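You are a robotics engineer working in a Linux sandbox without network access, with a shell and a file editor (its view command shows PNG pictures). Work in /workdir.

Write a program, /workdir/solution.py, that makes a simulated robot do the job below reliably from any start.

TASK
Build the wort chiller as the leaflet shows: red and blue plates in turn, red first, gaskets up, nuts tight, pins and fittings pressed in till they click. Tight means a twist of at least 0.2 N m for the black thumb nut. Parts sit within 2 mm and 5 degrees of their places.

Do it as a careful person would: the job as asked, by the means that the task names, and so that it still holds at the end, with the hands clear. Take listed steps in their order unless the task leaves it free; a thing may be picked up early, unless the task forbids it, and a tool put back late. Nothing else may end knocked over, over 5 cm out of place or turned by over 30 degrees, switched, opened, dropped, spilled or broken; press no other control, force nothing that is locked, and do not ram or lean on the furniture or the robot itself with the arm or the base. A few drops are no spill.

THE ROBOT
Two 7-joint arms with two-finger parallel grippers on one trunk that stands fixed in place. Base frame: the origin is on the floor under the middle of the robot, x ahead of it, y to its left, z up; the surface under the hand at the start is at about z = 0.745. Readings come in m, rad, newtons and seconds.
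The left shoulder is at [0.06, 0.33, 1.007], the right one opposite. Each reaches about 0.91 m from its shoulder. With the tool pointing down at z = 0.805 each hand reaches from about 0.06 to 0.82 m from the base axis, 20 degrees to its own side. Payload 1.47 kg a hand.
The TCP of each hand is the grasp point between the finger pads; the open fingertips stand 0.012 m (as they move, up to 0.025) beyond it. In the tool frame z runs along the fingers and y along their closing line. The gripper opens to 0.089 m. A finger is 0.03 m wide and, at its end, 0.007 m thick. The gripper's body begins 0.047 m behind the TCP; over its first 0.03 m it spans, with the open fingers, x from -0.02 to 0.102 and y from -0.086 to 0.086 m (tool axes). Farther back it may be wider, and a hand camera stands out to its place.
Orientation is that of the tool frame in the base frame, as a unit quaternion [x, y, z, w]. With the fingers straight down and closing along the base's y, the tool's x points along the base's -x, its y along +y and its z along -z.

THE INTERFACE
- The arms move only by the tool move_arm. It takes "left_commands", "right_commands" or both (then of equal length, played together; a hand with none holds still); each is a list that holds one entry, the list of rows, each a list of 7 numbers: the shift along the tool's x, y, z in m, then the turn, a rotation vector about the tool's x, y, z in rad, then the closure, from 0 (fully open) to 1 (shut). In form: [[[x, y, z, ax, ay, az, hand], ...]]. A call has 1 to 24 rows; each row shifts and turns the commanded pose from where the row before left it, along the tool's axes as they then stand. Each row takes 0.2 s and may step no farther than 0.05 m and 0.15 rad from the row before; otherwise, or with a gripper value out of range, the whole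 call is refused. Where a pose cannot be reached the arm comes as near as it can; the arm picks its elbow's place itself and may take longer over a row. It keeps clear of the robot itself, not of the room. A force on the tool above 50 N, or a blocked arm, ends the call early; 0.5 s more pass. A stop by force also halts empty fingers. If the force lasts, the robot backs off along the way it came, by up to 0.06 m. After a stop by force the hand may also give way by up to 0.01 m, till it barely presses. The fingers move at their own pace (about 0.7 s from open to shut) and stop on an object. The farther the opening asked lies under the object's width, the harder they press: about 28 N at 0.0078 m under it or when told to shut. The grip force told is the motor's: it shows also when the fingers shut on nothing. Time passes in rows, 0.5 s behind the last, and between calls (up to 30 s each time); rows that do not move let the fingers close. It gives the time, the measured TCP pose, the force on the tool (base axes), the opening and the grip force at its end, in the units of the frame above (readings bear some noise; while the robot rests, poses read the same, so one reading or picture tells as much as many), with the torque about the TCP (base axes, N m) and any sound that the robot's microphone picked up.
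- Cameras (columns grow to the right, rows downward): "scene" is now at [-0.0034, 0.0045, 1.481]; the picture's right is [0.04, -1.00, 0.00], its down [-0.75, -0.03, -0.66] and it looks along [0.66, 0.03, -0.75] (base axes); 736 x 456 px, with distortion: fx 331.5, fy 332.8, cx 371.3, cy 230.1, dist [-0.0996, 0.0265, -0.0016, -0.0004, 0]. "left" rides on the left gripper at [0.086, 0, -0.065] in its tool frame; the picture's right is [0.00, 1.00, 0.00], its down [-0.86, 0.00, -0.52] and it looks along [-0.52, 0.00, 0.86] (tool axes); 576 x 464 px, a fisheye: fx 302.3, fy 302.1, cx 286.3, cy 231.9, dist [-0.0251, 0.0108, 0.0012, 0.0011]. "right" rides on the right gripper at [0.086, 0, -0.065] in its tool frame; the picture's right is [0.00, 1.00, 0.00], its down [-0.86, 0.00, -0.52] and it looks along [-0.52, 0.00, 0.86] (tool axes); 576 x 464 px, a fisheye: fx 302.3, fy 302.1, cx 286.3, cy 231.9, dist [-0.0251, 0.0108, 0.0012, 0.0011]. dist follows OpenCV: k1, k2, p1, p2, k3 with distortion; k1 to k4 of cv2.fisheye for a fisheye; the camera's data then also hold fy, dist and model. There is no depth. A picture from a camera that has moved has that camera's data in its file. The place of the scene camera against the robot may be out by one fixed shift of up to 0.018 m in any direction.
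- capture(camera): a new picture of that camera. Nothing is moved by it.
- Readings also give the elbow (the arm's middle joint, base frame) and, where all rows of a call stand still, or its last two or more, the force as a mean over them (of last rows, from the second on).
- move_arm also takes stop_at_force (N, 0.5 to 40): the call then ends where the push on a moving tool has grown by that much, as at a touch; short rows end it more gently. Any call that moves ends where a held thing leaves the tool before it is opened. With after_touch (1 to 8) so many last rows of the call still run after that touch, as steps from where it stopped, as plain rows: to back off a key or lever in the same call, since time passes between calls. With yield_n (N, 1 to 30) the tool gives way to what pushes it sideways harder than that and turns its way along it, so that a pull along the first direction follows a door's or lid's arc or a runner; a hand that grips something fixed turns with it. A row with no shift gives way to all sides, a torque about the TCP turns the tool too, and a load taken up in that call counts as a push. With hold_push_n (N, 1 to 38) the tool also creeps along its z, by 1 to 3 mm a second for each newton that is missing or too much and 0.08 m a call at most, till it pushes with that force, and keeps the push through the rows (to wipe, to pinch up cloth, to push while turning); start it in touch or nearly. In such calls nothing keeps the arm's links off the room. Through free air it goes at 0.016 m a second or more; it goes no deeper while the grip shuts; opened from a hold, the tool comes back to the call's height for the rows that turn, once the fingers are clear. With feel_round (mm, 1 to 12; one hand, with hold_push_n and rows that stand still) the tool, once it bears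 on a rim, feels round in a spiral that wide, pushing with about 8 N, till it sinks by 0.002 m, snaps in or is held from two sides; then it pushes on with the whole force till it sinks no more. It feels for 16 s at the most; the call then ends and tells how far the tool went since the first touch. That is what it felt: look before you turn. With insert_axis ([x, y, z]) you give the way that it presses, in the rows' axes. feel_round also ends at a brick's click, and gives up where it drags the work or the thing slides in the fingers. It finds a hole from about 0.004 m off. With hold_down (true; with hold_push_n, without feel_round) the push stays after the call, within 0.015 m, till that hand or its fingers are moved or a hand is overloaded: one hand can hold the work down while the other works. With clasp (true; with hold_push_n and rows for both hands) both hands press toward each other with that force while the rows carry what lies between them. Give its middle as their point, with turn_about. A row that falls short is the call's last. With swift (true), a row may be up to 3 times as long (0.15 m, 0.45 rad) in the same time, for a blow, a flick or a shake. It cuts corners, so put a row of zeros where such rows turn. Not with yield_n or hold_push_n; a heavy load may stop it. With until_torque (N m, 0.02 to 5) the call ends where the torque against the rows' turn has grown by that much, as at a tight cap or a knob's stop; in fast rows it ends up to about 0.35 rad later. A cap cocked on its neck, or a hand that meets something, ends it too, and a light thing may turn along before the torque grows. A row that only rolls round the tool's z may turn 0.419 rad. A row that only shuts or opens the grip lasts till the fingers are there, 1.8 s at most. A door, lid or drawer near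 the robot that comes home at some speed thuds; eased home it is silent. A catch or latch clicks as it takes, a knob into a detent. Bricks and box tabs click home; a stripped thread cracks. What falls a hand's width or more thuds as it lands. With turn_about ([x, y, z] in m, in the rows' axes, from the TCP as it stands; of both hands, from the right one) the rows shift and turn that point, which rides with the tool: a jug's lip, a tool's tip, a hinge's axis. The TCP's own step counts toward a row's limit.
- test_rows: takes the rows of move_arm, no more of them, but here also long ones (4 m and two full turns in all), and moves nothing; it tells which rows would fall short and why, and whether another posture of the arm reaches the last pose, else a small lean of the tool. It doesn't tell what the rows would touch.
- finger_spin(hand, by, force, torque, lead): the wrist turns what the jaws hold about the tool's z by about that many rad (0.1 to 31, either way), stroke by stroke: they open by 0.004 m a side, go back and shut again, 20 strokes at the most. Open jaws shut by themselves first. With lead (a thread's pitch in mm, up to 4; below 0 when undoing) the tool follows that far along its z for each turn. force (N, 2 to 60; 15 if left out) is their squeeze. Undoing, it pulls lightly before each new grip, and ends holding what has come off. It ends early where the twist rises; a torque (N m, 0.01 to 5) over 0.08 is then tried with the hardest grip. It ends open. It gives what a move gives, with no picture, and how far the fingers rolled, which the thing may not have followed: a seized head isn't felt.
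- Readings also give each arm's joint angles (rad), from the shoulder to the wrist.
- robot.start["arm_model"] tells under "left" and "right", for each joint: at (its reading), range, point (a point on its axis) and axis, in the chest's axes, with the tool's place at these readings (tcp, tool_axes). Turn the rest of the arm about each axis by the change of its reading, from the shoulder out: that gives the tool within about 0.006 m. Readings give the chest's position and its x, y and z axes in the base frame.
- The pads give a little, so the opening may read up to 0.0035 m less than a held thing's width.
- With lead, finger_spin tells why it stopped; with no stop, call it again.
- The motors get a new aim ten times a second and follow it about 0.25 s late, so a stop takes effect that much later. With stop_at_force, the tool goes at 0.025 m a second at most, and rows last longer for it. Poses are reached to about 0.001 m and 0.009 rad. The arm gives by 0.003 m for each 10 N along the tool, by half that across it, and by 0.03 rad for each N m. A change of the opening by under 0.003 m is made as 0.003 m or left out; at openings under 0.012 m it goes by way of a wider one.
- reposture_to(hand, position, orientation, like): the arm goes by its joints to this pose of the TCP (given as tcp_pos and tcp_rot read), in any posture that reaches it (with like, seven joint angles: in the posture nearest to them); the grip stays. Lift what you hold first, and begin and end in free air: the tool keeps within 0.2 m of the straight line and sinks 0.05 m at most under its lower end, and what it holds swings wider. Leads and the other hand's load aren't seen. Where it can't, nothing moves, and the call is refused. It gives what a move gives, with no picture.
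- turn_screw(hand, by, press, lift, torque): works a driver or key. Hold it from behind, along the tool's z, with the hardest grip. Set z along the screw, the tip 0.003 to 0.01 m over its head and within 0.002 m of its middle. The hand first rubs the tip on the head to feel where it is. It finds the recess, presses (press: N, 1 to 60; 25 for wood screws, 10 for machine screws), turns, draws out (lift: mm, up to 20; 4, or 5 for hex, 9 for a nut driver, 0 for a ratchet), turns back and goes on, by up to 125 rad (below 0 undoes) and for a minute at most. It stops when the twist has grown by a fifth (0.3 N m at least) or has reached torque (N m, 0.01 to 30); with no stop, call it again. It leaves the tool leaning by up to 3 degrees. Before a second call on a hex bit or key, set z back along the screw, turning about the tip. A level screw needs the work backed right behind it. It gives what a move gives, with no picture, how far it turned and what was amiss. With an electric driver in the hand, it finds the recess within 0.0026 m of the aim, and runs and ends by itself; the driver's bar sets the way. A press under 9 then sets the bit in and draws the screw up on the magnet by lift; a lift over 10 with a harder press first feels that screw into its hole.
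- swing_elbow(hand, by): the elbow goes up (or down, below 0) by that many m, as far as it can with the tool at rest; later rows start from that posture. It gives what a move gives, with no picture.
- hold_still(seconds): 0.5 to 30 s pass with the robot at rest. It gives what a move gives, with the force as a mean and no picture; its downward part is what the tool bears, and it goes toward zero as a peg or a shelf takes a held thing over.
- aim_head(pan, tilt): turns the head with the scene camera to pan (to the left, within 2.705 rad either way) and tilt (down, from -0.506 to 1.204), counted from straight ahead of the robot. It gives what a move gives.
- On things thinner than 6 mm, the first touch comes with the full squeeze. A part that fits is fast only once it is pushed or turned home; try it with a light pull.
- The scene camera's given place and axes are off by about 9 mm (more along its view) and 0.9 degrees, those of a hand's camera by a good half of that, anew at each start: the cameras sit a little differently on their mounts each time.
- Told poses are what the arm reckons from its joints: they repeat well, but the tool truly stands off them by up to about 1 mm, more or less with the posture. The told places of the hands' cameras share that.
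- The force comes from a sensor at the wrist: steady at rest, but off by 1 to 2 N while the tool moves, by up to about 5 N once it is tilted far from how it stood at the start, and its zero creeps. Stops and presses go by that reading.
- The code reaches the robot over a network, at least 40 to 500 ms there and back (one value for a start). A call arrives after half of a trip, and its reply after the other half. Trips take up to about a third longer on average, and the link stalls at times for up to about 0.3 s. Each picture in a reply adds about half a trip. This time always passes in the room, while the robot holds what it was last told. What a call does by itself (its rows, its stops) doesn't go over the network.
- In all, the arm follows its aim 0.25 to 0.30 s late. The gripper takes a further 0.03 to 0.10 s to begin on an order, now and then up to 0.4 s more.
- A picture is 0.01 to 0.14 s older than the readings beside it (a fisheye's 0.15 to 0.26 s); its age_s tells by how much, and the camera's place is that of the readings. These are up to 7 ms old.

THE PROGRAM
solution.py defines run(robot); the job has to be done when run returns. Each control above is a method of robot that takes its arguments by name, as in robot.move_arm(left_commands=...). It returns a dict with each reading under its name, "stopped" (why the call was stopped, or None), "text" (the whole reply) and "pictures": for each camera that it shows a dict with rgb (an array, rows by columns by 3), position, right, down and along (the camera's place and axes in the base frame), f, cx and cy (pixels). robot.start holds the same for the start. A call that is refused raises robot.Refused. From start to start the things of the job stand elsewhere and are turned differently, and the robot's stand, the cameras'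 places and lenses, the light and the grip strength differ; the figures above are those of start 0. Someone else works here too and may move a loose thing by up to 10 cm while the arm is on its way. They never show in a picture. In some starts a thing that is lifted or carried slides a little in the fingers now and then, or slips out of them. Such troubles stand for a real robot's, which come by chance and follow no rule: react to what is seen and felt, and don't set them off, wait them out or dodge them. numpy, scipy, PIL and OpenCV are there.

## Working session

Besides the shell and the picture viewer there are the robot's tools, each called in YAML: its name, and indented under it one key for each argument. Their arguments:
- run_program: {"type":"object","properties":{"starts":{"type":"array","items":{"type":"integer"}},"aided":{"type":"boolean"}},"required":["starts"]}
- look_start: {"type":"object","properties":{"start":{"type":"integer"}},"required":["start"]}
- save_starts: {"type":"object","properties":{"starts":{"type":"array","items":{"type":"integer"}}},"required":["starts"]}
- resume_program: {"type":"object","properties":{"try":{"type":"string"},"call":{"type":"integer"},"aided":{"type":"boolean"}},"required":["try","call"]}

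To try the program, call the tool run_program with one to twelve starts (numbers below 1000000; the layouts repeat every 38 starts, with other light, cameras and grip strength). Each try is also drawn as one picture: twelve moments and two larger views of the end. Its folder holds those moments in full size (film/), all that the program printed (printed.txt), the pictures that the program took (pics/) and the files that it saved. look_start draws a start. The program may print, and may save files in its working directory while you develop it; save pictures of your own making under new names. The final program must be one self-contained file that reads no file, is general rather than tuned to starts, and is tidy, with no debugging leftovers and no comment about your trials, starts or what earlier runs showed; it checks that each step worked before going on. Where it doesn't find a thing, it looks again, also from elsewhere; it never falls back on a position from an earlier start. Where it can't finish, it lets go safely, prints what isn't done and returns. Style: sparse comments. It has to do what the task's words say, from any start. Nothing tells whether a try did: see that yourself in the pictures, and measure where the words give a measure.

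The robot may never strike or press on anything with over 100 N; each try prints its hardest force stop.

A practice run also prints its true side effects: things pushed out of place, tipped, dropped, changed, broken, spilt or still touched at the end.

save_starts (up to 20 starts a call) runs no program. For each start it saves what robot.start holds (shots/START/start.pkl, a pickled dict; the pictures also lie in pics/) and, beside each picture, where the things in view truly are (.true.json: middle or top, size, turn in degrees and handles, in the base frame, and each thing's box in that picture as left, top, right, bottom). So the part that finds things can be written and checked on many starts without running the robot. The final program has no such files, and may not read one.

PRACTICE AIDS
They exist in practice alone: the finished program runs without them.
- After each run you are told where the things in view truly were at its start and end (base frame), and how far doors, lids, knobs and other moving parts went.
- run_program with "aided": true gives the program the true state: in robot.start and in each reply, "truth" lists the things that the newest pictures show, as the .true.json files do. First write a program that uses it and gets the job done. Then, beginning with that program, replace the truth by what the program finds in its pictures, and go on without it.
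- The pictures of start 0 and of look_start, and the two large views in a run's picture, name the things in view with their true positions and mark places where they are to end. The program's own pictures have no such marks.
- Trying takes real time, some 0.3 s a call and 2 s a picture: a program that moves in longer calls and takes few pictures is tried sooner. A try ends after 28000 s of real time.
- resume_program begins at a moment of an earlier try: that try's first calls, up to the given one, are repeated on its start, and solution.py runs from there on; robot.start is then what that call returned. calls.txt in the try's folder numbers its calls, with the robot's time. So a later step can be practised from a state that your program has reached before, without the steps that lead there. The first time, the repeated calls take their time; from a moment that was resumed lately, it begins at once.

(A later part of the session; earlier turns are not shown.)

```bash
cd /workdir/runs; for s in 114 123 143; do echo "#### $s"; cut -c1-260 018_start$s/log.txt | sed -n '/== 16 /,$p' | grep -v Traceback | head -60; done
```

```text
#### 114
== 16 tightening a nut call 460 t 616
   fit base+ v[81] q0.90 p[0.6758 0.0058 0.7458] d[-0.  -0.4  0.8] dyaw-0.1 tilt0.0
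   settle: (-0.0,0.1,6) (-0.1,-0.1,6)
   roll 5.70: q7 -2.62 p[0.6217 0.0779 0.8429] F[0.3 0.6 0.3] tw -0.02 gap 23.2
   roll 5.70: q7 -2.81 p[0.622  0.0776 0.8427] F[0.5 0.1 0. ] tw -0.02 gap 24.1
   roll 5.70: q7 -2.86 p[0.6219 0.0777 0.8429] F[-0.1  0.   0.2] tw -0.03 gap 24.1
   roll 5.70: q7 -2.85 p[0.622  0.0778 0.8421] F[ 1.  -0.6 -0.2] tw -0.02 gap 23.5
   roll 5.70: q7 -2.84 p[0.6222 0.0776 0.8432] F[ 0.3 -0.4 -0.2] tw -0.03 gap 23.5
   roll 5.70: q7 -2.86 p[0.6225 0.0774 0.8437] F[ 0.5 -0.6 -0.1] tw -0.02 gap 23.2
   roll 5.70: q7 -2.84 p[0.622  0.0778 0.8446] F[ 0.2 -0.3  0.1] tw 0.04 gap 23.2
   #483 move_arm >> stopped in row 5 (left hand): the torque grew by the amount asked; the commanded pose is now the measured one
   roll 5.70: q7 1.41 p[0.622  0.0777 0.8427] F[ 1.2 -0.2  0.2] tw -0.08 gap 24.1
   wring: 1.42:0.00 1.42:0.00 1.42:0.00 1.29:0.25 1.15:0.03 1.02:0.35
   fit nut v[82] q0.94 p[0.6218 0.0775 0.8117] d[ 0.1 -0.6 -6.9] dyaw0.0 tilt0.0
== 17 tightening a nut call 493 t 705
   fit base+ v[83] q0.76 p[0.6739 0.0067 0.7448] d[-1.9  0.9 -0.2] dyaw-0.1 tilt0.2
   settle: (0.3,0.5,3) (0.2,0.5,5) (0.2,-0.4,3) (0.1,-0.3,5)
   roll 5.70: q7 2.68 p[ 0.7261 -0.0665  0.8435] F[ 3.4 -0.3  0.4] tw 0.02 gap 23.5
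   roll 5.70: q7 2.84 p[ 0.7262 -0.0663  0.8476] F[ 1.2 -2.4  2. ] tw -0.04 gap 23.2
   roll 5.70: q7 2.85 p[ 0.7249 -0.0668  0.8428] F[ 1.1 -3.6  0.5] tw 0.01 gap 23.2
   roll 5.70: q7 2.85 p[ 0.7255 -0.0665  0.8463] F[-2.4 -4.8  1.5] tw 0.02 gap 23.2
   roll 5.70: q7 2.86 p[ 0.7254 -0.0666  0.8451] F[-2.3 -5.   1.4] tw 0.02 gap 23.2
   #515 move_arm >> stopped in row 12 (right hand): the torque grew by the amount asked; the commanded pose is now the measured one
   roll 5.70: q7 1.42 p[ 0.7263 -0.0672  0.8447] F[ 0.2 -1.3  0.7] tw -0.10 gap 24.1
   wring: -0.20:-0.01 -0.19:0.00 -0.19:0.01 -0.05:0.05 0.08:0.09 0.23:0.07 0.37:0.07 0.51:0.09 0.65:0.09 0.79:0.09 0.93:0.09 1.07:0.08 1.21:0.08 1.35:0.09 1.49:0.09 1.63:0.09 1.77:0.09
   #534 move_arm >> stopped in row 3 (right hand): the torque grew by the amount asked; the commanded pose is now the measured one
   roll 5.70: q7 -2.51 p[ 0.7265 -0.0661  0.8446] F[-0.9  0.2  0.6] tw -0.23 gap 23.2
   wring: -2.52:0.00 -2.52:0.00 -2.52:0.02 -2.38:0.09 -2.24:0.09 -2.10:0.10 -1.96:0.12 -1.82:0.12 -1.68:0.12 -1.54:0.15 -1.40:0.13 -1.26:0.16 -1.12:0.10 -0.98:0.15 -0.84:0.11 -0.69:0.10 -0.55:0.16
   #553 move_arm >> stopped in row 4 (right hand): the torque grew by the amount asked; the commanded pose is now the measured one
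   roll 5.70: q7 -2.51 p[ 0.7257 -0.0661  0.8446] F[-1.2  0.   0.4] tw -0.32 gap 23.5
   wring: -2.53:0.00 -2.53:-0.01 -2.53:-0.03 -2.40:0.21 -2.25:0.19 -2.11:0.18 -1.96:0.11 -1.82:0.16 -1.69:0.18 -1.54:0.17 -1.40:0.12 -1.26:0.16 -1.12:0.15 -0.98:0.21 -0.84:0.08 -0.70:0.19 -0.56:0.19
   #572 move_arm >> stopped in row 3 (right hand): the torque grew by the amount asked; the commanded pose is now the measured one
   roll 5.70: q7 -2.68 p[ 0.7261 -0.066   0.8448] F[-1.5 -0.8  1.2] tw -0.30 gap 23.2
   wring: -2.70:0.00 -2.70:0.00 -2.70:-0.07 -2.56:0.14 -2.42:0.24 -2.27:0.09 -2.13:0.04 -1.99:0.17 -1.85:0.17 -1.71:0.02 -1.57:0.15 -1.43:0.07 -1.28:0.13 -1.14:0.02 -1.01:0.18 -0.87:0.12 -0.72:0.16
   #591 move_arm >> stopped in row 3 (right hand): the torque grew by the amount asked; the commanded pose is now the measured one
   roll 5.70: q7 -2.68 p[ 0.7263 -0.0659  0.8449] F[-1.  -0.4  0.9] tw -0.35 gap 23.2
   wring: -2.70:-0.01 -2.70:0.00 -2.70:0.05 -2.57:0.17 -2.42:0.14 -2.28:0.12 -2.14:0.07 -2.00:0.17 -1.86:0.18 -1.71:0.10 -1.57:0.13 -1.44:0.21 -1.29:0.10 -1.15:0.03 -1.02:0.25 -0.87:0.17 -0.73:0.15
   #610 move_arm >> stopped in row 3 (right hand): the torque grew by the amount asked; the commanded pose is now the measured one
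   roll 5.70: q7 -2.66 p[ 0.7255 -0.0661  0.8451] F[-3.1 -1.2  1.2] tw -0.31 gap 23.5
   wring: -2.68:0.00 -2.68:-0.01 -2.68:0.00 -2.55:0.20 -2.40:0.18 -2.26:0.12 -2.12:0.13 -1.98:0.24 -1.84:0.17 -1.70:0.07 -1.55:0.10 -1.42:0.18 -1.28:0.18 -1.13:0.11 -0.99:0.13 -0.85:0.27 -0.71:0.11
   #629 move_arm >> stopped in row 3 (right hand): the torque grew by the amount asked; the commanded pose is now the measured one
   roll 5.70: q7 -2.67 p[ 0.7256 -0.066   0.8441] F[-2.1 -1.1  0.6] tw -0.34 gap 23.5
   wring: -2.68:0.00 -2.68:0.00 -2.68:-0.06 -2.55:0.19 -2.40:0.19 -2.27:0.09 -2.12:0.13 -1.98:0.22 -1.84:0.19 -1.70:0.15 -1.55:0.11 -1.42:0.22 -1.28:0.09 -1.14:0.06 -1.00:0.17 -0.86:0.18 -0.71:-0.01
   #648 move_arm >> stopped in row 3 (right hand): the torque grew by the amount asked; the commanded pose is now the measured one
   roll 5.70: q7 -2.67 p[ 0.7255 -0.0661  0.8442] F[-1.1 -0.7  0.9] tw -0.27 gap 23.2
   wring: -2.69:0.00 -2.69:0.01 -2.69:0.03 -2.55:0.23 -2.41:0.18 -2.27:0.19 -2.13:0.10 -1.99:0.19 -1.85:0.10 -1.71:0.17 -1.56:0.16 -1.43:0.23 -1.28:0.11 -1.14:0.07 -1.01:0.12 -0.87:0.18 -0.72:0.09
   #667 move_arm >> stopped in row 3 (right hand): the torque grew by the amount asked; the commanded pose is now the measured one
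   roll 5.70: q7 -2.67 p[ 0.7252 -0.0661  0.8442] F[-1.5 -0.7  1.1] tw -0.23 gap 23.2
   wring: -2.69:0.00 -2.69:-0.01 -2.69:-0.06 -2.55:0.22 -2.40:0.19 -2.26:0.07 -2.12:0.09 -1.99:0.24 -1.84:0.17 -1.70:0.12 -1.56:0.16 -1.43:0.22 -1.29:0.18 -1.14:0.04 -1.00:0.15 -0.87:0.17 -0.72:0.03
   TROUBLE Trouble('a nut does not get tight') at [ 0.7257 -0.0665  0.8446]
  File "solution.py", line 1493, in run
    try: job.attempt(step)
         ~~~~~~~~~~~^^^^^^
  File "solution.py", line 1374, in attempt
    self.recover(trouble)
    ~~~~~~~~~~~~^^^^^^^^^
  File "solution.py", line 1467, in rec
    def rec(s,t): log('   TROUBLE',repr(t),'at',s.active.pose.p); print(STAGE[0],repr(t)); return _rec(s,t)
                                                                                                  ~~~~^^^^^
  File "solution.py", line 1367, in recover
#### 123
== 16 tightening a nut call 457 t 579
   fit base+ v[81] q0.92 p[0.6605 0.0116 0.7454] d[-0.9  0.2  0.4] dyaw0.1 tilt0.0
   settle: (0.1,0.0,1) (0.4,-0.3,1) (0.2,-0.3,1) (0.2,-0.3,1)
   roll 5.70: q7 -2.62 p[0.6202 0.0922 0.8422] F[0.4 0.1 0.3] tw -0.01 gap 23.2
   roll 5.70: q7 -2.84 p[0.6206 0.0922 0.8419] F[ 0.9 -0.4 -1.9] tw 0.00 gap 24.0
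   roll 5.70: q7 -2.85 p[0.6209 0.0923 0.8426] F[2.  2.3 0.1] tw 0.04 gap 23.6
   roll 5.70: q7 -2.85 p[0.6204 0.0921 0.8432] F[0.5 2.7 0.2] tw 0.01 gap 23.6
   roll 5.70: q7 -2.85 p[0.6207 0.0921 0.8428] F[2.6 1.8 0. ] tw -0.01 gap 23.2
   roll 5.70: q7 -2.86 p[0.6208 0.0918 0.8427] F[3.  2.2 0.1] tw 0.04 gap 23.2
   roll 5.70: q7 -2.85 p[0.6205 0.0921 0.8428] F[2.5 1.9 0.1] tw 0.11 gap 23.6
   #482 move_arm >> stopped in row 4 (left hand): the torque grew by the amount asked; the commanded pose is now the measured one
   roll 5.70: q7 1.63 p[0.6201 0.0911 0.8439] F[-0.1 -0.3  0.3] tw -0.07 gap 24.0
   wring: 1.64:0.00 1.64:0.00 1.64:0.00 1.51:0.25 1.36:0.09 1.23:0.40
   fit nut v[82] q0.78 p[0.6199 0.0923 0.8119] d[-0.6  0.1 -6.2] dyaw0.0 tilt0.1
== 17 tightening a nut call 492 t 666
   fit base+ v[83] q0.76 p[0.6602 0.0116 0.7455] d[-0.3 -0.   0.5] dyaw-0.2 tilt0.2
   settle: (-0.1,0.7,-1) (-0.3,0.5,-1) (-0.5,-0.8,-1) (-0.5,-0.7,-1) (1.0,0.6,-1) (0.9,0.5,-1) (-0.4,-0.5,-1)
   roll 5.70: q7 2.69 p[ 0.6987 -0.071   0.8415] F[-3.3 -3.3 -0.5] tw 0.04 gap 24.0
   roll 5.70: q7 2.85 p[ 0.7016 -0.0688  0.8434] F[ 1.8 -2.4 -1. ] tw 0.03 gap 23.2
   roll 5.70: q7 2.85 p[ 0.6999 -0.07    0.8433] F[ 1.1 -3.7 -1.3] tw 0.05 gap 23.2
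   roll 5.70: q7 2.85 p[ 0.6997 -0.0698  0.8428] F[ 2.  -4.5 -0.8] tw 0.04 gap 23.2
   roll 5.70: q7 2.85 p[ 0.7    -0.0699  0.8433] F[ 0.4 -6.9 -1.3] tw 0.05 gap 23.2
   roll 5.70: q7 2.85 p[ 0.6997 -0.0697  0.8427] F[ 0.  -7.  -0.8] tw 0.07 gap 23.6
   #519 move_arm >> stopped in row 13 (right hand): the torque grew by the amount asked; the commanded pose is now the measured one
   roll 5.70: q7 1.29 p[ 0.7006 -0.0696  0.8435] F[-0.4 -0.2 -0.7] tw -0.05 gap 23.2
   wring: -0.21:0.02 -0.21:0.02 -0.21:0.02 -0.07:0.10 0.07:0.05 0.21:0.08 0.35:0.09 0.50:0.10 0.64:0.09 0.78:0.12 0.92:0.09 1.06:0.10 1.20:0.12 1.34:0.13 1.48:0.12 1.62:0.13 1.76:0.09
   #538 move_arm >> stopped in row 3 (right hand): the torque grew by the amount asked; the commanded pose is now the measured one
   roll 5.70: q7 -2.55 p[ 0.6996 -0.0693  0.8436] F[-1.5 -0.6 -0.9] tw -0.15 gap 23.2
   wring: -2.56:0.03 -2.56:0.02 -2.56:0.04 -2.43:0.17 -2.29:0.18 -2.14:0.16 -2.01:0.17 -1.86:0.20 -1.72:0.18 -1.58:0.24 -1.44:0.23 -1.30:0.27 -1.15:0.26 -1.01:0.14 -0.87:0.21 -0.74:0.31 -0.59:0.21
   #557 move_arm >> stopped in row 3 (right hand): the torque grew by the amount asked; the commanded pose is now the measured one
   roll 5.70: q7 -2.69 p[ 0.6993 -0.0694  0.8438] F[-1.5 -0.7 -0.4] tw -0.22 gap 23.2
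   wring: -2.70:0.02 -2.70:0.01 -2.70:0.00 -2.57:0.19 -2.44:0.15 -2.29:0.16 -2.15:0.20 -2.00:0.11 -1.86:0.20 -1.72:0.26 -1.58:0.14 -1.43:0.04 -1.30:0.34 -1.16:0.21 -1.02:0.12 -0.88:0.21 -0.73:0.27
   #576 move_arm >> stopped in row 3 (right hand): the torque grew by the amount asked; the commanded pose is now the measured one
   roll 5.70: q7 -2.71 p[ 0.7001 -0.0693  0.8434] F[ 0.1 -0.4 -0.8] tw -0.22 gap 23.6
   wring: -2.73:0.01 -2.73:0.01 -2.73:0.02 -2.60:0.16 -2.45:0.18 -2.31:0.16 -2.17:0.27 -2.03:0.13 -1.88:0.22 -1.75:0.27 -1.60:0.03 -1.45:0.04 -1.32:0.38
   fit nut v[84] q0.96 p[ 0.6999 -0.0687  0.8122] d[ 0.3 -0.3 -6.1] dyaw0.0 tilt0.2
== 18 tightening a nut call 593 t 837
   fit base+ v[85] q0.92 p[0.6589 0.0104 0.7447] d[-1.3 -1.1 -0.3] dyaw-0.4 tilt0.1
   settle: (-0.0,-0.5,-1) (-0.0,-0.5,-1) (0.3,0.6,-1) (0.1,0.4,-1) (-0.1,-0.3,-1) (-0.0,-0.1,-1)
   roll 5.70: q7 -2.65 p[0.6881 0.0968 0.8409] F[2.8 1.1 0. ] tw 0.01 gap 23.6
   roll 5.70: q7 -2.84 p[0.6889 0.0963 0.8424] F[3.7 1.6 0.3] tw 0.03 gap 23.6
   roll 5.70: q7 -2.83 p[0.6881 0.0967 0.8416] F[ 6.7  1.  -0.2] tw 0.03 gap 24.0
   roll 5.70: q7 -2.85 p[0.6886 0.0967 0.8425] F[8.4 2.1 0.1] tw 0.03 gap 23.6
   roll 5.70: q7 -2.84 p[0.6877 0.0967 0.8414] F[7.7 3.4 0.1] tw 0.04 gap 23.6
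   roll 5.70: q7 -2.84 p[0.6883 0.0963 0.843 ] F[ 9.4  3.3 -0.2] tw 0.03 gap 24.0
   roll 5.70: q7 -2.85 p[0.6877 0.0966 0.8411] F[9.7 3.9 0.1] tw 0.03 gap 23.2
   roll 5.70: q7 -2.85 p[0.6878 0.0964 0.8434] F[9.  6.  0.8] tw 0.01 gap 23.6
   roll 5.70: q7 -2.85 p[0.6883 0.0963 0.8423] F[10.6  6.4  0.1] tw 0.00 gap 23.2
   roll 5.70: q7 -2.85 p[0.6878 0.0965 0.8423] F[9.8 6.9 0. ] tw -0.01 gap 23.2
   roll 5.70: q7 -2.85 p[0.6872 0.0965 0.8401] F[8.9 8.2 0.3] tw -0.02 gap 23.2
   roll 5.70: q7 -2.85 p[0.6879 0.0953 0.8428] F[10.2  7.9 -0.1] tw -0.08 gap 23.2
   roll 5.70: q7 -2.85 p[0.687  0.0945 0.8419] F[9.9 7.  0. ] tw -0.05 gap 23.2
   roll 5.70: q7 -2.86 p[0.6864 0.0941 0.8412] F[9.2 6.1 0.1] tw -0.04 gap 24.0
   TROUBLE Trouble('a nut does not get tight') at [0.6864 0.0941 0.8412]
  File "solution.py", line 1493, in run
    try: job.attempt(step)
         ~~~~~~~~~~~^^^^^^
  File "solution.py", line 1374, in attempt
    self.recover(trouble)
    ~~~~~~~~~~~~^^^^^^^^^
#### 143
== 16 tightening a nut call 558 t 709
   fit base+ v[91] q0.96 p[0.5914 0.0024 0.7446] d[ 0.2 -0.3 -0.4] dyaw-0.1 tilt0.0
   settle: (-1.0,-0.2,-2) (0.3,-0.3,-2) (-0.9,0.7,-2) (-0.8,0.7,-2) (0.2,-0.7,-2) (0.2,-0.5,-2) (0.2,-0.5,-2)
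   roll 5.70: q7 -2.67 p[0.5558 0.0846 0.8415] F[0.2 0.5 0.2] tw 0.00 gap 23.1
   roll 5.70: q7 -2.83 p[0.5556 0.0847 0.8411] F[ 0.9 -0.3 -2. ] tw -0.01 gap 24.0
   roll 5.70: q7 -2.85 p[0.5556 0.0847 0.8423] F[ 1.3 -0.5 -2. ] tw 0.00 gap 23.7
   roll 5.70: q7 -2.86 p[0.5557 0.0846 0.8423] F[ 0.3 -0.1  0.1] tw -0.01 gap 23.7
   roll 5.70: q7 -2.84 p[0.5556 0.0846 0.8418] F[ 0.5 -0.3 -1.8] tw -0.02 gap 23.1
   roll 5.70: q7 -2.86 p[0.5553 0.0849 0.8416] F[ 0.7 -0.2 -1.9] tw 0.02 gap 23.1
   #584 move_arm >> stopped in row 16 (left hand): the torque grew by the amount asked; the commanded pose is now the measured one
   roll 5.70: q7 -2.70 p[0.5555 0.0848 0.8422] F[-0.9  1.1  0.3] tw -0.05 gap 23.7
   wring: 0.11:0.00 0.11:0.00 0.11:-0.01 -0.03:0.11 -0.16:0.10 -0.31:0.11 -0.45:0.10 -0.59:0.22 -0.73:0.08 -0.86:0.41
   fit nut v[92] q0.26 p[0.5552 0.0848 0.8191] d[-0.3 -0.1  0.1] dyaw-0.0 tilt0.1
== 17 tightening a nut call 598 t 808
   fit base+ v[93] q0.65 p[0.5901 0.002  0.7458] d[-1.3 -0.4  0.8] dyaw0.0 tilt0.2
   settle: (-0.6,-0.8,4) (-0.3,-0.4,4) (-0.3,-0.4,4) (-0.3,-0.4,4) (0.6,1.1,4) (0.7,0.8,4) (-0.1,-0.4,4)
   roll 5.70: q7 2.63 p[ 0.6261 -0.0808  0.8422] F[ 2.9 -0.8 -0.1] tw -0.01 gap 23.7
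   roll 5.70: q7 2.83 p[ 0.6249 -0.0811  0.8436] F[-0.6 -2.3  0. ] tw 0.04 gap 23.7
   roll 5.70: q7 2.86 p[ 0.6261 -0.0803  0.8435] F[ 0.2 -3.4  0. ] tw 0.01 gap 24.0
   roll 5.70: q7 2.85 p[ 0.6261 -0.0806  0.843 ] F[-0.3 -2.8 -0.1] tw 0.05 gap 24.0
   roll 5.70: q7 2.86 p[ 0.6259 -0.0804  0.8434] F[ 0.5 -3.4 -0.2] tw 0.06 gap 24.0
   #623 move_arm >> stopped in row 16 (right hand): the torque grew by the amount asked; the commanded pose is now the measured one
   roll 5.70: q7 2.68 p[ 0.627  -0.0799  0.8436] F[ 0.1 -0.4  0.3] tw -0.07 gap 23.1
   wring: -0.07:0.03 -0.06:0.03 -0.06:0.04 0.07:0.11 0.21:0.10 0.35:0.10 0.48:0.10 0.63:0.12 0.77:0.10 0.90:0.12 1.04:0.10 1.18:0.12 1.31:0.14 1.45:0.13 1.59:0.14 1.73:0.13 1.86:0.12
   #642 move_arm >> stopped in row 3 (right hand): the torque grew by the amount asked; the commanded pose is now the measured one
   roll 5.70: q7 -2.44 p[ 0.6265 -0.08    0.8435] F[ 1.5  1.7 -0.4] tw -0.11 gap 23.1
   wring: -2.45:0.02 -2.45:0.02 -2.45:0.03 -2.32:0.18 -2.18:0.18 -2.05:0.15 -1.90:0.21 -1.76:0.21 -1.63:0.15 -1.49:0.12 -1.35:0.16 -1.22:0.21 -1.07:0.19 -0.93:0.11 -0.80:0.15 -0.66:0.30 -0.52:0.22
   #661 move_arm >> stopped in row 3 (right hand): the torque grew by the amount asked; the commanded pose is now the measured one
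   roll 5.70: q7 -2.63 p[ 0.6252 -0.0805  0.8436] F[0.8 0.  0. ] tw -0.15 gap 23.1
   wring: -2.65:0.02 -2.65:0.02 -2.65:0.03 -2.52:0.20 -2.38:0.18 -2.23:0.17 -2.10:0.22 -1.97:0.21 -1.83:0.25 -1.68:0.13 -1.55:0.22 -1.41:0.20 -1.27:0.17 -1.13:0.12 -1.00:0.27 -0.85:0.19 -0.72:0.16
   #680 move_arm >> stopped in row 4 (right hand): the torque grew by the amount asked; the commanded pose is now the measured one
   roll 5.70: q7 -2.43 p[ 0.6242 -0.0799  0.8428] F[-1.6 -1.  -0.1] tw -0.32 gap 23.7
   wring: -2.45:0.02 -2.45:0.02 -2.45:-0.05 -2.32:0.23 -2.18:0.21 -2.05:0.20 -1.90:0.13 -1.76:0.18 -1.63:0.26 -1.49:0.21 -1.35:0.15 -1.21:0.17 -1.07:0.24 -0.94:0.20 -0.80:0.13 -0.66:0.22 -0.51:0.24
   #699 move_arm >> stopped in row 3 (right hand): the torque grew by the amount asked; the commanded pose is now the measured one
   roll 5.70: q7 -2.54 p[ 0.6251 -0.08    0.8435] F[ 0.9 -0.5 -0.3] tw -0.16 gap 23.1
   wring: -2.56:0.03 -2.56:0.03 -2.56:0.02 -2.43:0.21 -2.29:0.15 -2.15:0.13 -2.01:0.21 -1.87:0.26 -1.74:0.18 -1.59:0.14 -1.46:0.31 -1.32:0.28 -1.18:0.17 -1.04:0.20 -0.90:0.28 -0.76:0.18 -0.62:0.17
   #718 move_arm >> stopped in row 3 (right hand): the torque grew by the amount asked; the commanded pose is now the measured one
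   roll 5.70: q7 -2.60 p[ 0.6242 -0.0806  0.843 ] F[-1.8 -1.5  0.8] tw -0.28 gap 23.1
   wring: -2.62:0.02 -2.62:0.02 -2.62:0.01 -2.49:0.27 -2.35:0.15 -2.21:0.17 -2.07:0.18 -1.94:0.30 -1.80:0.24 -1.65:0.16 -1.52:0.21 -1.38:0.26 -1.24:0.20 -1.10:0.10 -0.97:0.25 -0.83:0.23 -0.69:0.16
   #737 move_arm >> stopped in row 3 (right hand): the torque grew by the amount asked; the commanded pose is now the measured one
   roll 5.70: q7 -2.40 p[ 0.6244 -0.0798  0.8425] F[-0.1 -1.2 -0.4] tw -0.08 gap 23.7
   wring: -2.41:0.02 -2.41:0.02 -2.41:0.05 -2.28:0.16 -2.14:0.23 -2.00:0.08 -1.87:0.28 -1.73:0.18 -1.58:0.16 -1.45:0.22 -1.32:0.24 -1.18:0.17 -1.03:0.11 -0.90:0.23 -0.76:0.21 -0.62:0.10 -0.48:0.19
   #756 move_arm >> stopped in row 3 (right hand): the torque grew by the amount asked; the commanded pose is now the measured one
   roll 5.70: q7 -2.56 p[ 0.6242 -0.0804  0.8431] F[-1.  -2.2  0.2] tw -0.35 gap 23.1
   wring: -2.59:0.02 -2.59:0.02 -2.59:0.07 -2.46:0.25 -2.32:0.22 -2.18:0.14 -2.04:0.12 -1.91:0.29 -1.77:0.15 -1.62:0.17 -1.49:0.24 -1.36:0.26 -1.21:0.18 -1.07:0.09 -0.94:0.24 -0.80:0.24 -0.65:0.15
   #775 move_arm >> stopped in row 3 (right hand): the torque grew by the amount asked; the commanded pose is now the measured one
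   roll 5.70: q7 -2.58 p[ 0.6252 -0.0804  0.8428] F[ 0.7 -0.9  0.1] tw -0.35 gap 23.1
   wring: -2.60:0.02 -2.60:0.02 -2.60:0.03 -2.47:0.30 -2.33:0.22 -2.19:0.16 -2.05:0.20 -1.91:0.24 -1.77:0.23 -1.63:0.10 -1.50:0.21 -1.36:0.24 -1.22:0.19 -1.07:0.13 -0.95:0.35 -0.81:0.20 -0.66:0.13
   TROUBLE Trouble('a nut does not get tight') at [ 0.6264 -0.0811  0.8434]
  File "solution.py", line 1493, in run
    try: job.attempt(step)
         ~~~~~~~~~~~^^^^^^
  File "solution.py", line 1374, in attempt
    self.recover(trouble)
    ~~~~~~~~~~~~^^^^^^^^^
  File "solution.py", line 1467, in rec
    def rec(s,t): log('   TROUBLE',repr(t),'at',s.active.pose.p); print(STAGE[0],repr(t)); return _rec(s,t)
                                                                                                  ~~~~^^^^^
  File "solution.py", line 1367, in recover
    raise trouble
```

```bash
cd /workdir/runs; cut -c1-230 018_start132/log.txt | sed -n '/== 1 a/,$p' | head -60
```

```text
== 1 a guide pin call 37 t 58
   plan left pin [0.6428 0.2693 0.7507] lean 0 cant 0
   fit pin v[12] q0.94 p[0.6427 0.2691 0.7508] d[0. 0. 0.] dyaw-0.0 tilt0.0
   fit pin v[13] q0.92 p[0.6428 0.2691 0.7508] d[ 0. -0.  0.] dyaw-0.0 tilt0.0
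   take True gap 7.7 F[ 0.3 -0.1 -0.7]
   fit pin v[14] q1.00 p[0.6235 0.0518 0.7948] d[-0.4 -0.2  0.3] dyaw-0.0 tilt0.1
   fit base v[14] q0.70 p[0.6631 0.0002 0.7449] d[ 0.1 -0.3 -0.1] dyaw0.2 tilt0.1
   settle: (-0.2,0.9,2) (-0.6,0.3,2) (0.1,-0.2,2) (0.5,0.0,2) (-0.4,0.1,2) (-0.3,0.1,2)
   #59 move_arm >> stopped in row 1 (left hand): FORCE
   lower 5: left 3.7 F[ 1.7 -0.7 -2.7] gap 7.7
   #63 move_arm >> heard: snap
   press: 71.1(0,-0,-3.5) 71.1(-2,1,2.7) 71.1(-2,2,6.6) 68.3(0,-0,5.8)* 68.3(1,-0,-2.5)*
   settle: (0.4,0.1,2) (0.4,-0.0,2)
   release: off [-0.6  0.   1. ] F[-1.5  0.3 -2.7]
   fit pin v[15] q0.97 p[0.6234 0.0521 0.7576] d[-0.1  0.2  0.8] dyaw-0.0 tilt0.0
   fit base v[15] q0.73 p[0.6625 0.     0.7449] d[-0.6 -0.2 -0.1] dyaw0.1 tilt0.1
   fit pin v[15] q0.98 p[0.623  0.0517 0.7569] d[-0.  0.  0.] dyaw-0.0 tilt0.0
== 2 a guide pin call 70 t 108
   plan left pin [0.6361 0.2147 0.7509] lean 15 cant 0
   fit pin v[16] q0.84 p[0.6367 0.2144 0.7509] d[ 0. -0.  0.] dyaw0.0 tilt0.1
   fit pin v[17] q0.78 p[0.6366 0.2144 0.7509] d[-0.1  0.1 -0. ] dyaw-0.0 tilt0.1
   take True gap 7.7 F[ 0.3  0.  -0.4]
   #84 move_arm >> stopped in row 3 (left hand): the held thing left the tool; the commanded pose is now the measured one
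   TROUBLE Slipped('the pin slipped out of the hand') at [ 0.6987 -0.0462  0.8537]
Traceback (most recent call last):
  File "solution.py", line 1372, in attempt
    return step()
  File "solution.py", line 1274, in press_in
    self.enter_hole(arm, seat, 5)
    ~~~~~~~~~~~~~~~^^^^^^^^^^^^^^
  File "solution.py", line 1259, in enter_hole
    self.travel(arm, self.viewpoint(arm, seat, clear + 0.026))
    ~~~~~~~~~~~^^^^^^^^^^^^^^^^^^^^^^^^^^^^^^^^^^^^^^^^^^^^^^^
  File "solution.py", line 849, in travel
    if norm(goal.p - arm.aim.p) > MM and not arm.move(self.aloft(arm, goal), goal):
                                             ~~~~~~~~^^^^^^^^^^^^^^^^^^^^^^^^^^^^^
  File "solution.py", line 703, in move
    self.read(self.send([[*s.p, *log_rot(s.R), self.closure] for s in steps], **options), piece[-1])
    ~~~~~~~~~^^^^^^^^^^^^^^^^^^^^^^^^^^^^^^^^^^^^^^^^^^^^^^^^^^^^^^^^^^^^^^^^^^^^^^^^^^^^^^^^^^^^^^^
  File "solution.py", line 677, in read
    raise Slipped(f'the {self.load.kind} slipped out of the hand')
<run_path>.Slipped: the pin slipped out of the hand

During handling of the above exception, another exception occurred:

Traceback (most recent call last):
  File "solution.py", line 1493, in run
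    try: job.attempt(step)
         ~~~~~~~~~~~^^^^^^
  File "solution.py", line 1374, in attempt
    self.recover(trouble)
    ~~~~~~~~~~~~^^^^^^^^^
  File "solution.py", line 1467, in rec
    def rec(s,t): log('   TROUBLE',repr(t),'at',s.active.pose.p); print(STAGE[0],repr(t)); return _rec(s,t)
                                                                                                  ~~~~^^^^^
  File "solution.py", line 1361, in recover
    self.restock([arm.look()], place)
    ~~~~~~~~~~~~^^^^^^^^^^^^^^^^^^^^^
  File "solution.py", line 1003, in restock
    raise Trouble('not found: ' + ', '.join(self.lacking()))
```

```bash
cd /workdir/runs; for s in 114 123 143; do echo "#### $s"; sed -n '/== 1 a/,/== 16 /p' 018_start$s/log.txt | grep -E '^==|lower|release|TROUBLE|press|heard|LOST|plan|REFUSED|reach' | grep -v '^ *#.*FORCE' | sed -E 's/ +/ /g; s/F\[[^]]*\]//; s/gap [0-9.]*//; s/\[0\.[0-9]+ +-?0\.[0-9]+ +0\.[0-9]+ *\]//' | tr '\n' ' ' | sed 's/== /\n/g' | cut -c1-420; done; python - <<'EOF'
import collections
for s in (114,143):
    T=collections.OrderedDict()
    for l in open(f'/workdir/runs/018_start{s}/times.txt'):
        w=l.split(); k=w[6] if len(w)>6 else '0'; T.setdefault(k,[0,0]); T[k][0]+=float(w[3]); T[k][1]=float(w[5])
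    print(s,{k:(round(a),round(b)) for k,(a,b) in T.items()})
EOF
sed -n '466,490p' 018_start114/times.txt | cut -d' ' -f1-6 | tr '\n' ';'
```

```text
#### 114

1 a guide pin call 37 t 56  plan left pin  lean 0 cant 0  lower 5: left 5.2    #61 move_arm >> heard: snap  press: 73.2(-0,0,-3.0) 73.2(-2,1,1.5) 72.5(-4,2,5.9) 72.1(-2,1,7.8) 71.0(-2,1,10.2) 66.9(0,-0,9.0)* 66.9(-0,0,-1.5)*  release: off [-0.5 0.2 -0.2]  
2 a guide pin call 68 t 107  plan left pin  lean 15 cant 0  lower 5: left 3.3    #96 move_arm >> heard: snap  press: 74.1(0,-0,-4.3) 74.1(-2,1,2.6) 74.0(-1,0,4.4) 71.5(-0,0,6.0)* 71.4(1,-1,-1.6)*  release: off [0. 0.3 0.8]  
3 plate 1 call 103 t 150  plan left red plate  lean 8 cant 0  lower 3: left 39.0    release: off [0.9 0.1 2.4]  
4 plate 2 call 131 t 190  plan left blue plate  lean 8 cant 0  lower 3: left 35.0    release: off [ 0.7 -0.1 0.8]  
5 plate 3 call 158 t 226  plan left red plate  lean 8 cant 0  lower 3: left 29.2    release: off [ 0.4 -0.8 0.5]  
6 plate 4 call 189 t 267  plan left blue plate [ 0.5957 -0.1593 0.76 ] lean 15 cant 0  lower 3: left 26.0    release: off [ 0.9 -0.8 1.4]  
7 plate 5 call 216 t 306  plan right red plate [ 0.5996 -0.329 0.76 ] lean 0 cant 0  lower 3: left 20.5    release: off [1.1 0.2 1.8]  
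8 plate 6 call 249 t 350  plan right blue plate [ 0.6015 -0.4138 0.76 ] lean 0 cant 0  lower 3: left 16.6    release: off [0.8 0. 1.5]  
9 plate 7 call 281 t 394  plan right red plate [ 0.5975 -0.2442 0.7598] lean 0 cant 0  lower 3: left 11.9    release: off [ 0.9 -0.5 1.4]  
10 plate 8 call 308 t 431  plan left blue plate  lean 8 cant 0  lower 3: left 7.8    release: off [ 1. -0.3 0.8]  
11 the cover call 336 t 468  plan right cover [ 0.7822 -0.2493 0.744 ] lean 8 cant 0  lower 3: left 23.2    release: off [ 0.3 0.5 -0.3]  
12 putting on a nut call 365 t 504  plan right nut  lean 0 cant 0  lower 4: left 13.6    release: off [-0.4 0.8 13.5]  
13 putting on a nut call 386 t 528  plan right nut  lean 8 cant 0  lower 4: left 12.2    release: off [-0.3 -0.3 12.2]  
14 putting on a nut call 407 t 552  plan left nut  lean 0 cant 0  lower 4: left -0.3    release: off [-0.3 -0.2 -0.1]  
15 putting on a nut call 434 t 587  plan left nut  lean 8 cant 0  lower 4: left 13.0    release: off [-0.4 0.1 13.1]  
16 tightening a nut call 460 t 616 
#### 123

1 a guide pin call 37 t 54  plan left pin  lean 0 cant 0  lower 5: left 4.0    #60 move_arm >> heard: snap  press: 72.2(0,0,-2.9) 72.2(-2,1,2.8) 71.8(-3,2,7.3) 71.1(-1,1,10.0) 67.3(1,0,7.6)* 67.3(2,-1,-2.1)*  release: off [-0.2 0.3 -0.2]  
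2 a guide pin call 71 t 106  plan left pin  lean 8 cant 0  lower 5: left 6.4    #101 move_arm >> heard: snap  press: 78.3(-0,1,1.0) 76.7(-1,1,3.3) 74.2(-0,1,4.4) 73.7(-2,1,7.5) 72.9(-1,1,10.1) 68.8(2,-1,7.7)* 68.8(1,-0,-1.2)*  release: off [-0.7 -0.1 -1. ]  
3 plate 1 call 113 t 152  plan left red plate  lean 8 cant 0  lower 3: left 39.0    release: off [ 0.6 -0.7 2.1]  
4 plate 2 call 141 t 187  plan left blue plate  lean 8 cant 0  lower 3: left 34.6    release: off [ 0.5 -0.2 0.7]  
5 plate 3 call 173 t 225  plan left red plate  lean 8 cant 0  lower 3: left 30.3    release: off [ 0.5 -0.2 1.5]  
6 plate 4 call 200 t 262  plan left blue plate  lean 8 cant 0  lower 3: left 25.1    release: off [ 0.4 -0.1 0.6]  
7 plate 5 call 227 t 296  plan right red plate [ 0.6106 -0.3636 0.759 ] lean 0 cant 0  lower 3: left 21.3    release: off [0.2 0.5 1.2]  
8 plate 6 call 255 t 333  plan right blue plate [ 0.6045 -0.449 0.7593] lean 0 cant 0  lower 3: left 16.3    release: off [0.1 1. 1.5]  
9 plate 7 call 287 t 374  plan right red plate [ 0.6169 -0.2789 0.7595] lean 0 cant 0  lower 3: left 12.1    release: off [0.3 0.4 1.4]  
10 plate 8 call 314 t 408  plan right blue plate [ 0.6233 -0.1942 0.7599] lean 0 cant 0  lower 3: left 7.7    release: off   
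11 the cover call 346 t 448  plan right cover [ 0.79 -0.2613 0.744 ] lean 8 cant 0  lower 3: left 24.4    release: off [ 0.9 0.4 -0.6]  
12 putting on a nut call 372 t 480  plan right nut  lean 0 cant 0  lower 4: left 0.3    release: off [ 0.9 -0.1 0. ]  
13 putting on a nut call 393 t 505  plan right nut  lean 15 cant 0  lower 4: left 11.8    release: off [ 0.2 0.2 11.7]  
14 putting on a nut call 414 t 530  plan left nut  lean 0 cant 0  lower 4: left 12.1    release: off [-0.6 0.7 12.2]  
15 putting on a nut call 436 t 554  plan left nut  lean 0 cant 0  lower 4: left -0.8    release: off [ 0.1 -1. -0.9]  
16 tightening a nut call 457 t 579 
#### 143

1 a guide pin call 41 t 74  plan left pin  lean 0 cant 0  lower 5: left 4.1    #67 move_arm >> heard: snap  press: 71.4(2,-0,-2.3) 71.4(-2,2,4.5) 70.7(-0,1,7.1) 67.1(2,0,6.3)* 67.1(3,-0,-0.9)*  release: off [-0.1 0.4 0.2]  
2 a guide pin call 79 t 114  plan left pin  lean 0 cant 0  lower 5: left 4.1    #103 move_arm >> heard: snap  press: 70.9(0,0,-2.7) 70.9(-2,2,2.8) 70.8(-2,2,7.5) 70.4(-2,1,10.1) 66.4(0,0,9.0)* 66.4(2,-0,-0.3)*  release: off [ 0. -0. -0.2]  
3 plate 1 call 110 t 147  plan left red plate  lean 8 cant 0  lower 3: left 38.4    release: off [ 0.6 -0.1 2.5]  
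4 plate 2 call 138 t 183  plan left blue plate  lean 8 cant 0  lower 3: left 34.3    release: off [ 0.7 -0.6 1.1]  
5 plate 3 call 165 t 220  plan left red plate  lean 8 cant 0  lower 3: left 35.3    lower 3: left 36.2    lower 3: left 36.2    lower 3: left 30.2    release: off [1. 0.6 0.8]  
6 plate 4 call 235 t 305  plan left blue plate  lean 8 cant 0  lower 3: left 25.7    release: off [0.7 0.1 1. ]  
7 plate 5 call 267 t 345  plan right red plate [ 0.5877 -0.3295 0.7606] lean 0 cant 0  lower 3: left 27.1    lower 3: left 26.9    lower 3: left 27.5    lower 3: left 21.8    release: off [-0.1 0.1 2.4]  
8 plate 6 call 324 t 420  plan right blue plate [ 0.5857 -0.4144 0.7608] lean 0 cant 0  lower 3: left 16.6    release: off [1.1 0.2 2.2]  
9 plate 7 call 355 t 461  plan right red plate [ 0.5898 -0.2447 0.7606] lean 0 cant 0  lower 3: left 12.0    release: off [1.1 0.6 1.3]  
10 plate 8 call 382 t 499  plan right blue plate [ 0.5918 -0.1598 0.7607] lean 0 cant 0  lower 3: left 11.9    lower 3: left 11.4    lower 3: left 12.1    lower 3: left 7.4    release: off [0.8 0.3 1.5]  
11 the cover call 447 t 579  plan right cover [ 0.78 -0.1988 0.7452] lean 8 cant 0  lower 3: left 23.9    release: off   
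12 putting on a nut call 473 t 612  plan left nut  lean 0 cant 0  lower 4: left 13.7    release: off [-0. -0.2 13.8]  
13 putting on a nut call 495 t 639  plan left nut  lean 0 cant 0  lower 4: left 13.1    release: off [-0.2 -0.2 13.2]  
14 putting on a nut call 516 t 662  plan left nut  lean 0 cant 0  lower 4: left 14.0    release: off [-0. -0. 14.1]  
15 putting on a nut call 537 t 686  plan left nut  lean 0 cant 0  lower 4: left 13.9    release: off [ 0.1 -0.8 13.9]  
16 tightening a nut call 558 t 709 
114 {'0': (50, 56), '1': (62, 107), '2': (59, 150), '3': (47, 190), '4': (50, 226), '5': (55, 267), '6': (62, 306), '7': (66, 350), '8': (68, 394), '9': (69, 431), '10': (71, 468), '11': (68, 504), '12': (43, 528), '13': (39, 552), '14': (59, 587), '15': (47, 616), '16': (496, 705), '17': (2407, 1008)}
143 {'0': (63, 74), '1': (55, 114), '2': (46, 147), '3': (44, 183), '4': (50, 220), '5': (135, 305), '6': (72, 345), '7': (144, 420), '8': (70, 461), '9': (66, 499), '10': (160, 579), '11': (64, 612), '12': (39, 639), '13': (43, 662), '14': (43, 686), '15': (43, 709), '16': (541, 808), '17': (1858, 1101)}
466 hold_still real 0.9 sim 622.6;467 move_arm real 1.4 sim 624.2;468 move_arm real 2.1 sim 626.7;469 move_arm real 49.1 sim 630.8;470 move_arm real 7.3 sim 634.8;471 move_arm real 51.6 sim 639.7;472 move_arm real 6.7 sim 643.8;473 move_arm real 53.2 sim 647.9;474 move_arm real 9.5 sim 652.8;475 move_arm real 64.8 sim 657.9;476 move_arm real 7.8 sim 663.0;477 move_arm real 59.7 sim 667.9;478 move_arm real 11.2 sim 672.8;479 move_arm real 60.4 sim 677.7;480 move_arm real 7.7 sim 681.8;481 move_arm real 40.6 sim 687.0;482 move_arm real 7.3 sim 692.1;483 move_arm real 10.5 sim 694.2;484 move_arm real 4.0 sim 695.7;485 hold_still real 0.9 sim 696.9;486 move_arm real 4.2 sim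 697.9;487 move_arm real 8.5 sim 699.2;488 move_arm real 7.7 sim 700.5;489 move_arm real 7.0 sim 701.8;490 move_arm real 3.3 sim 702.9;
```

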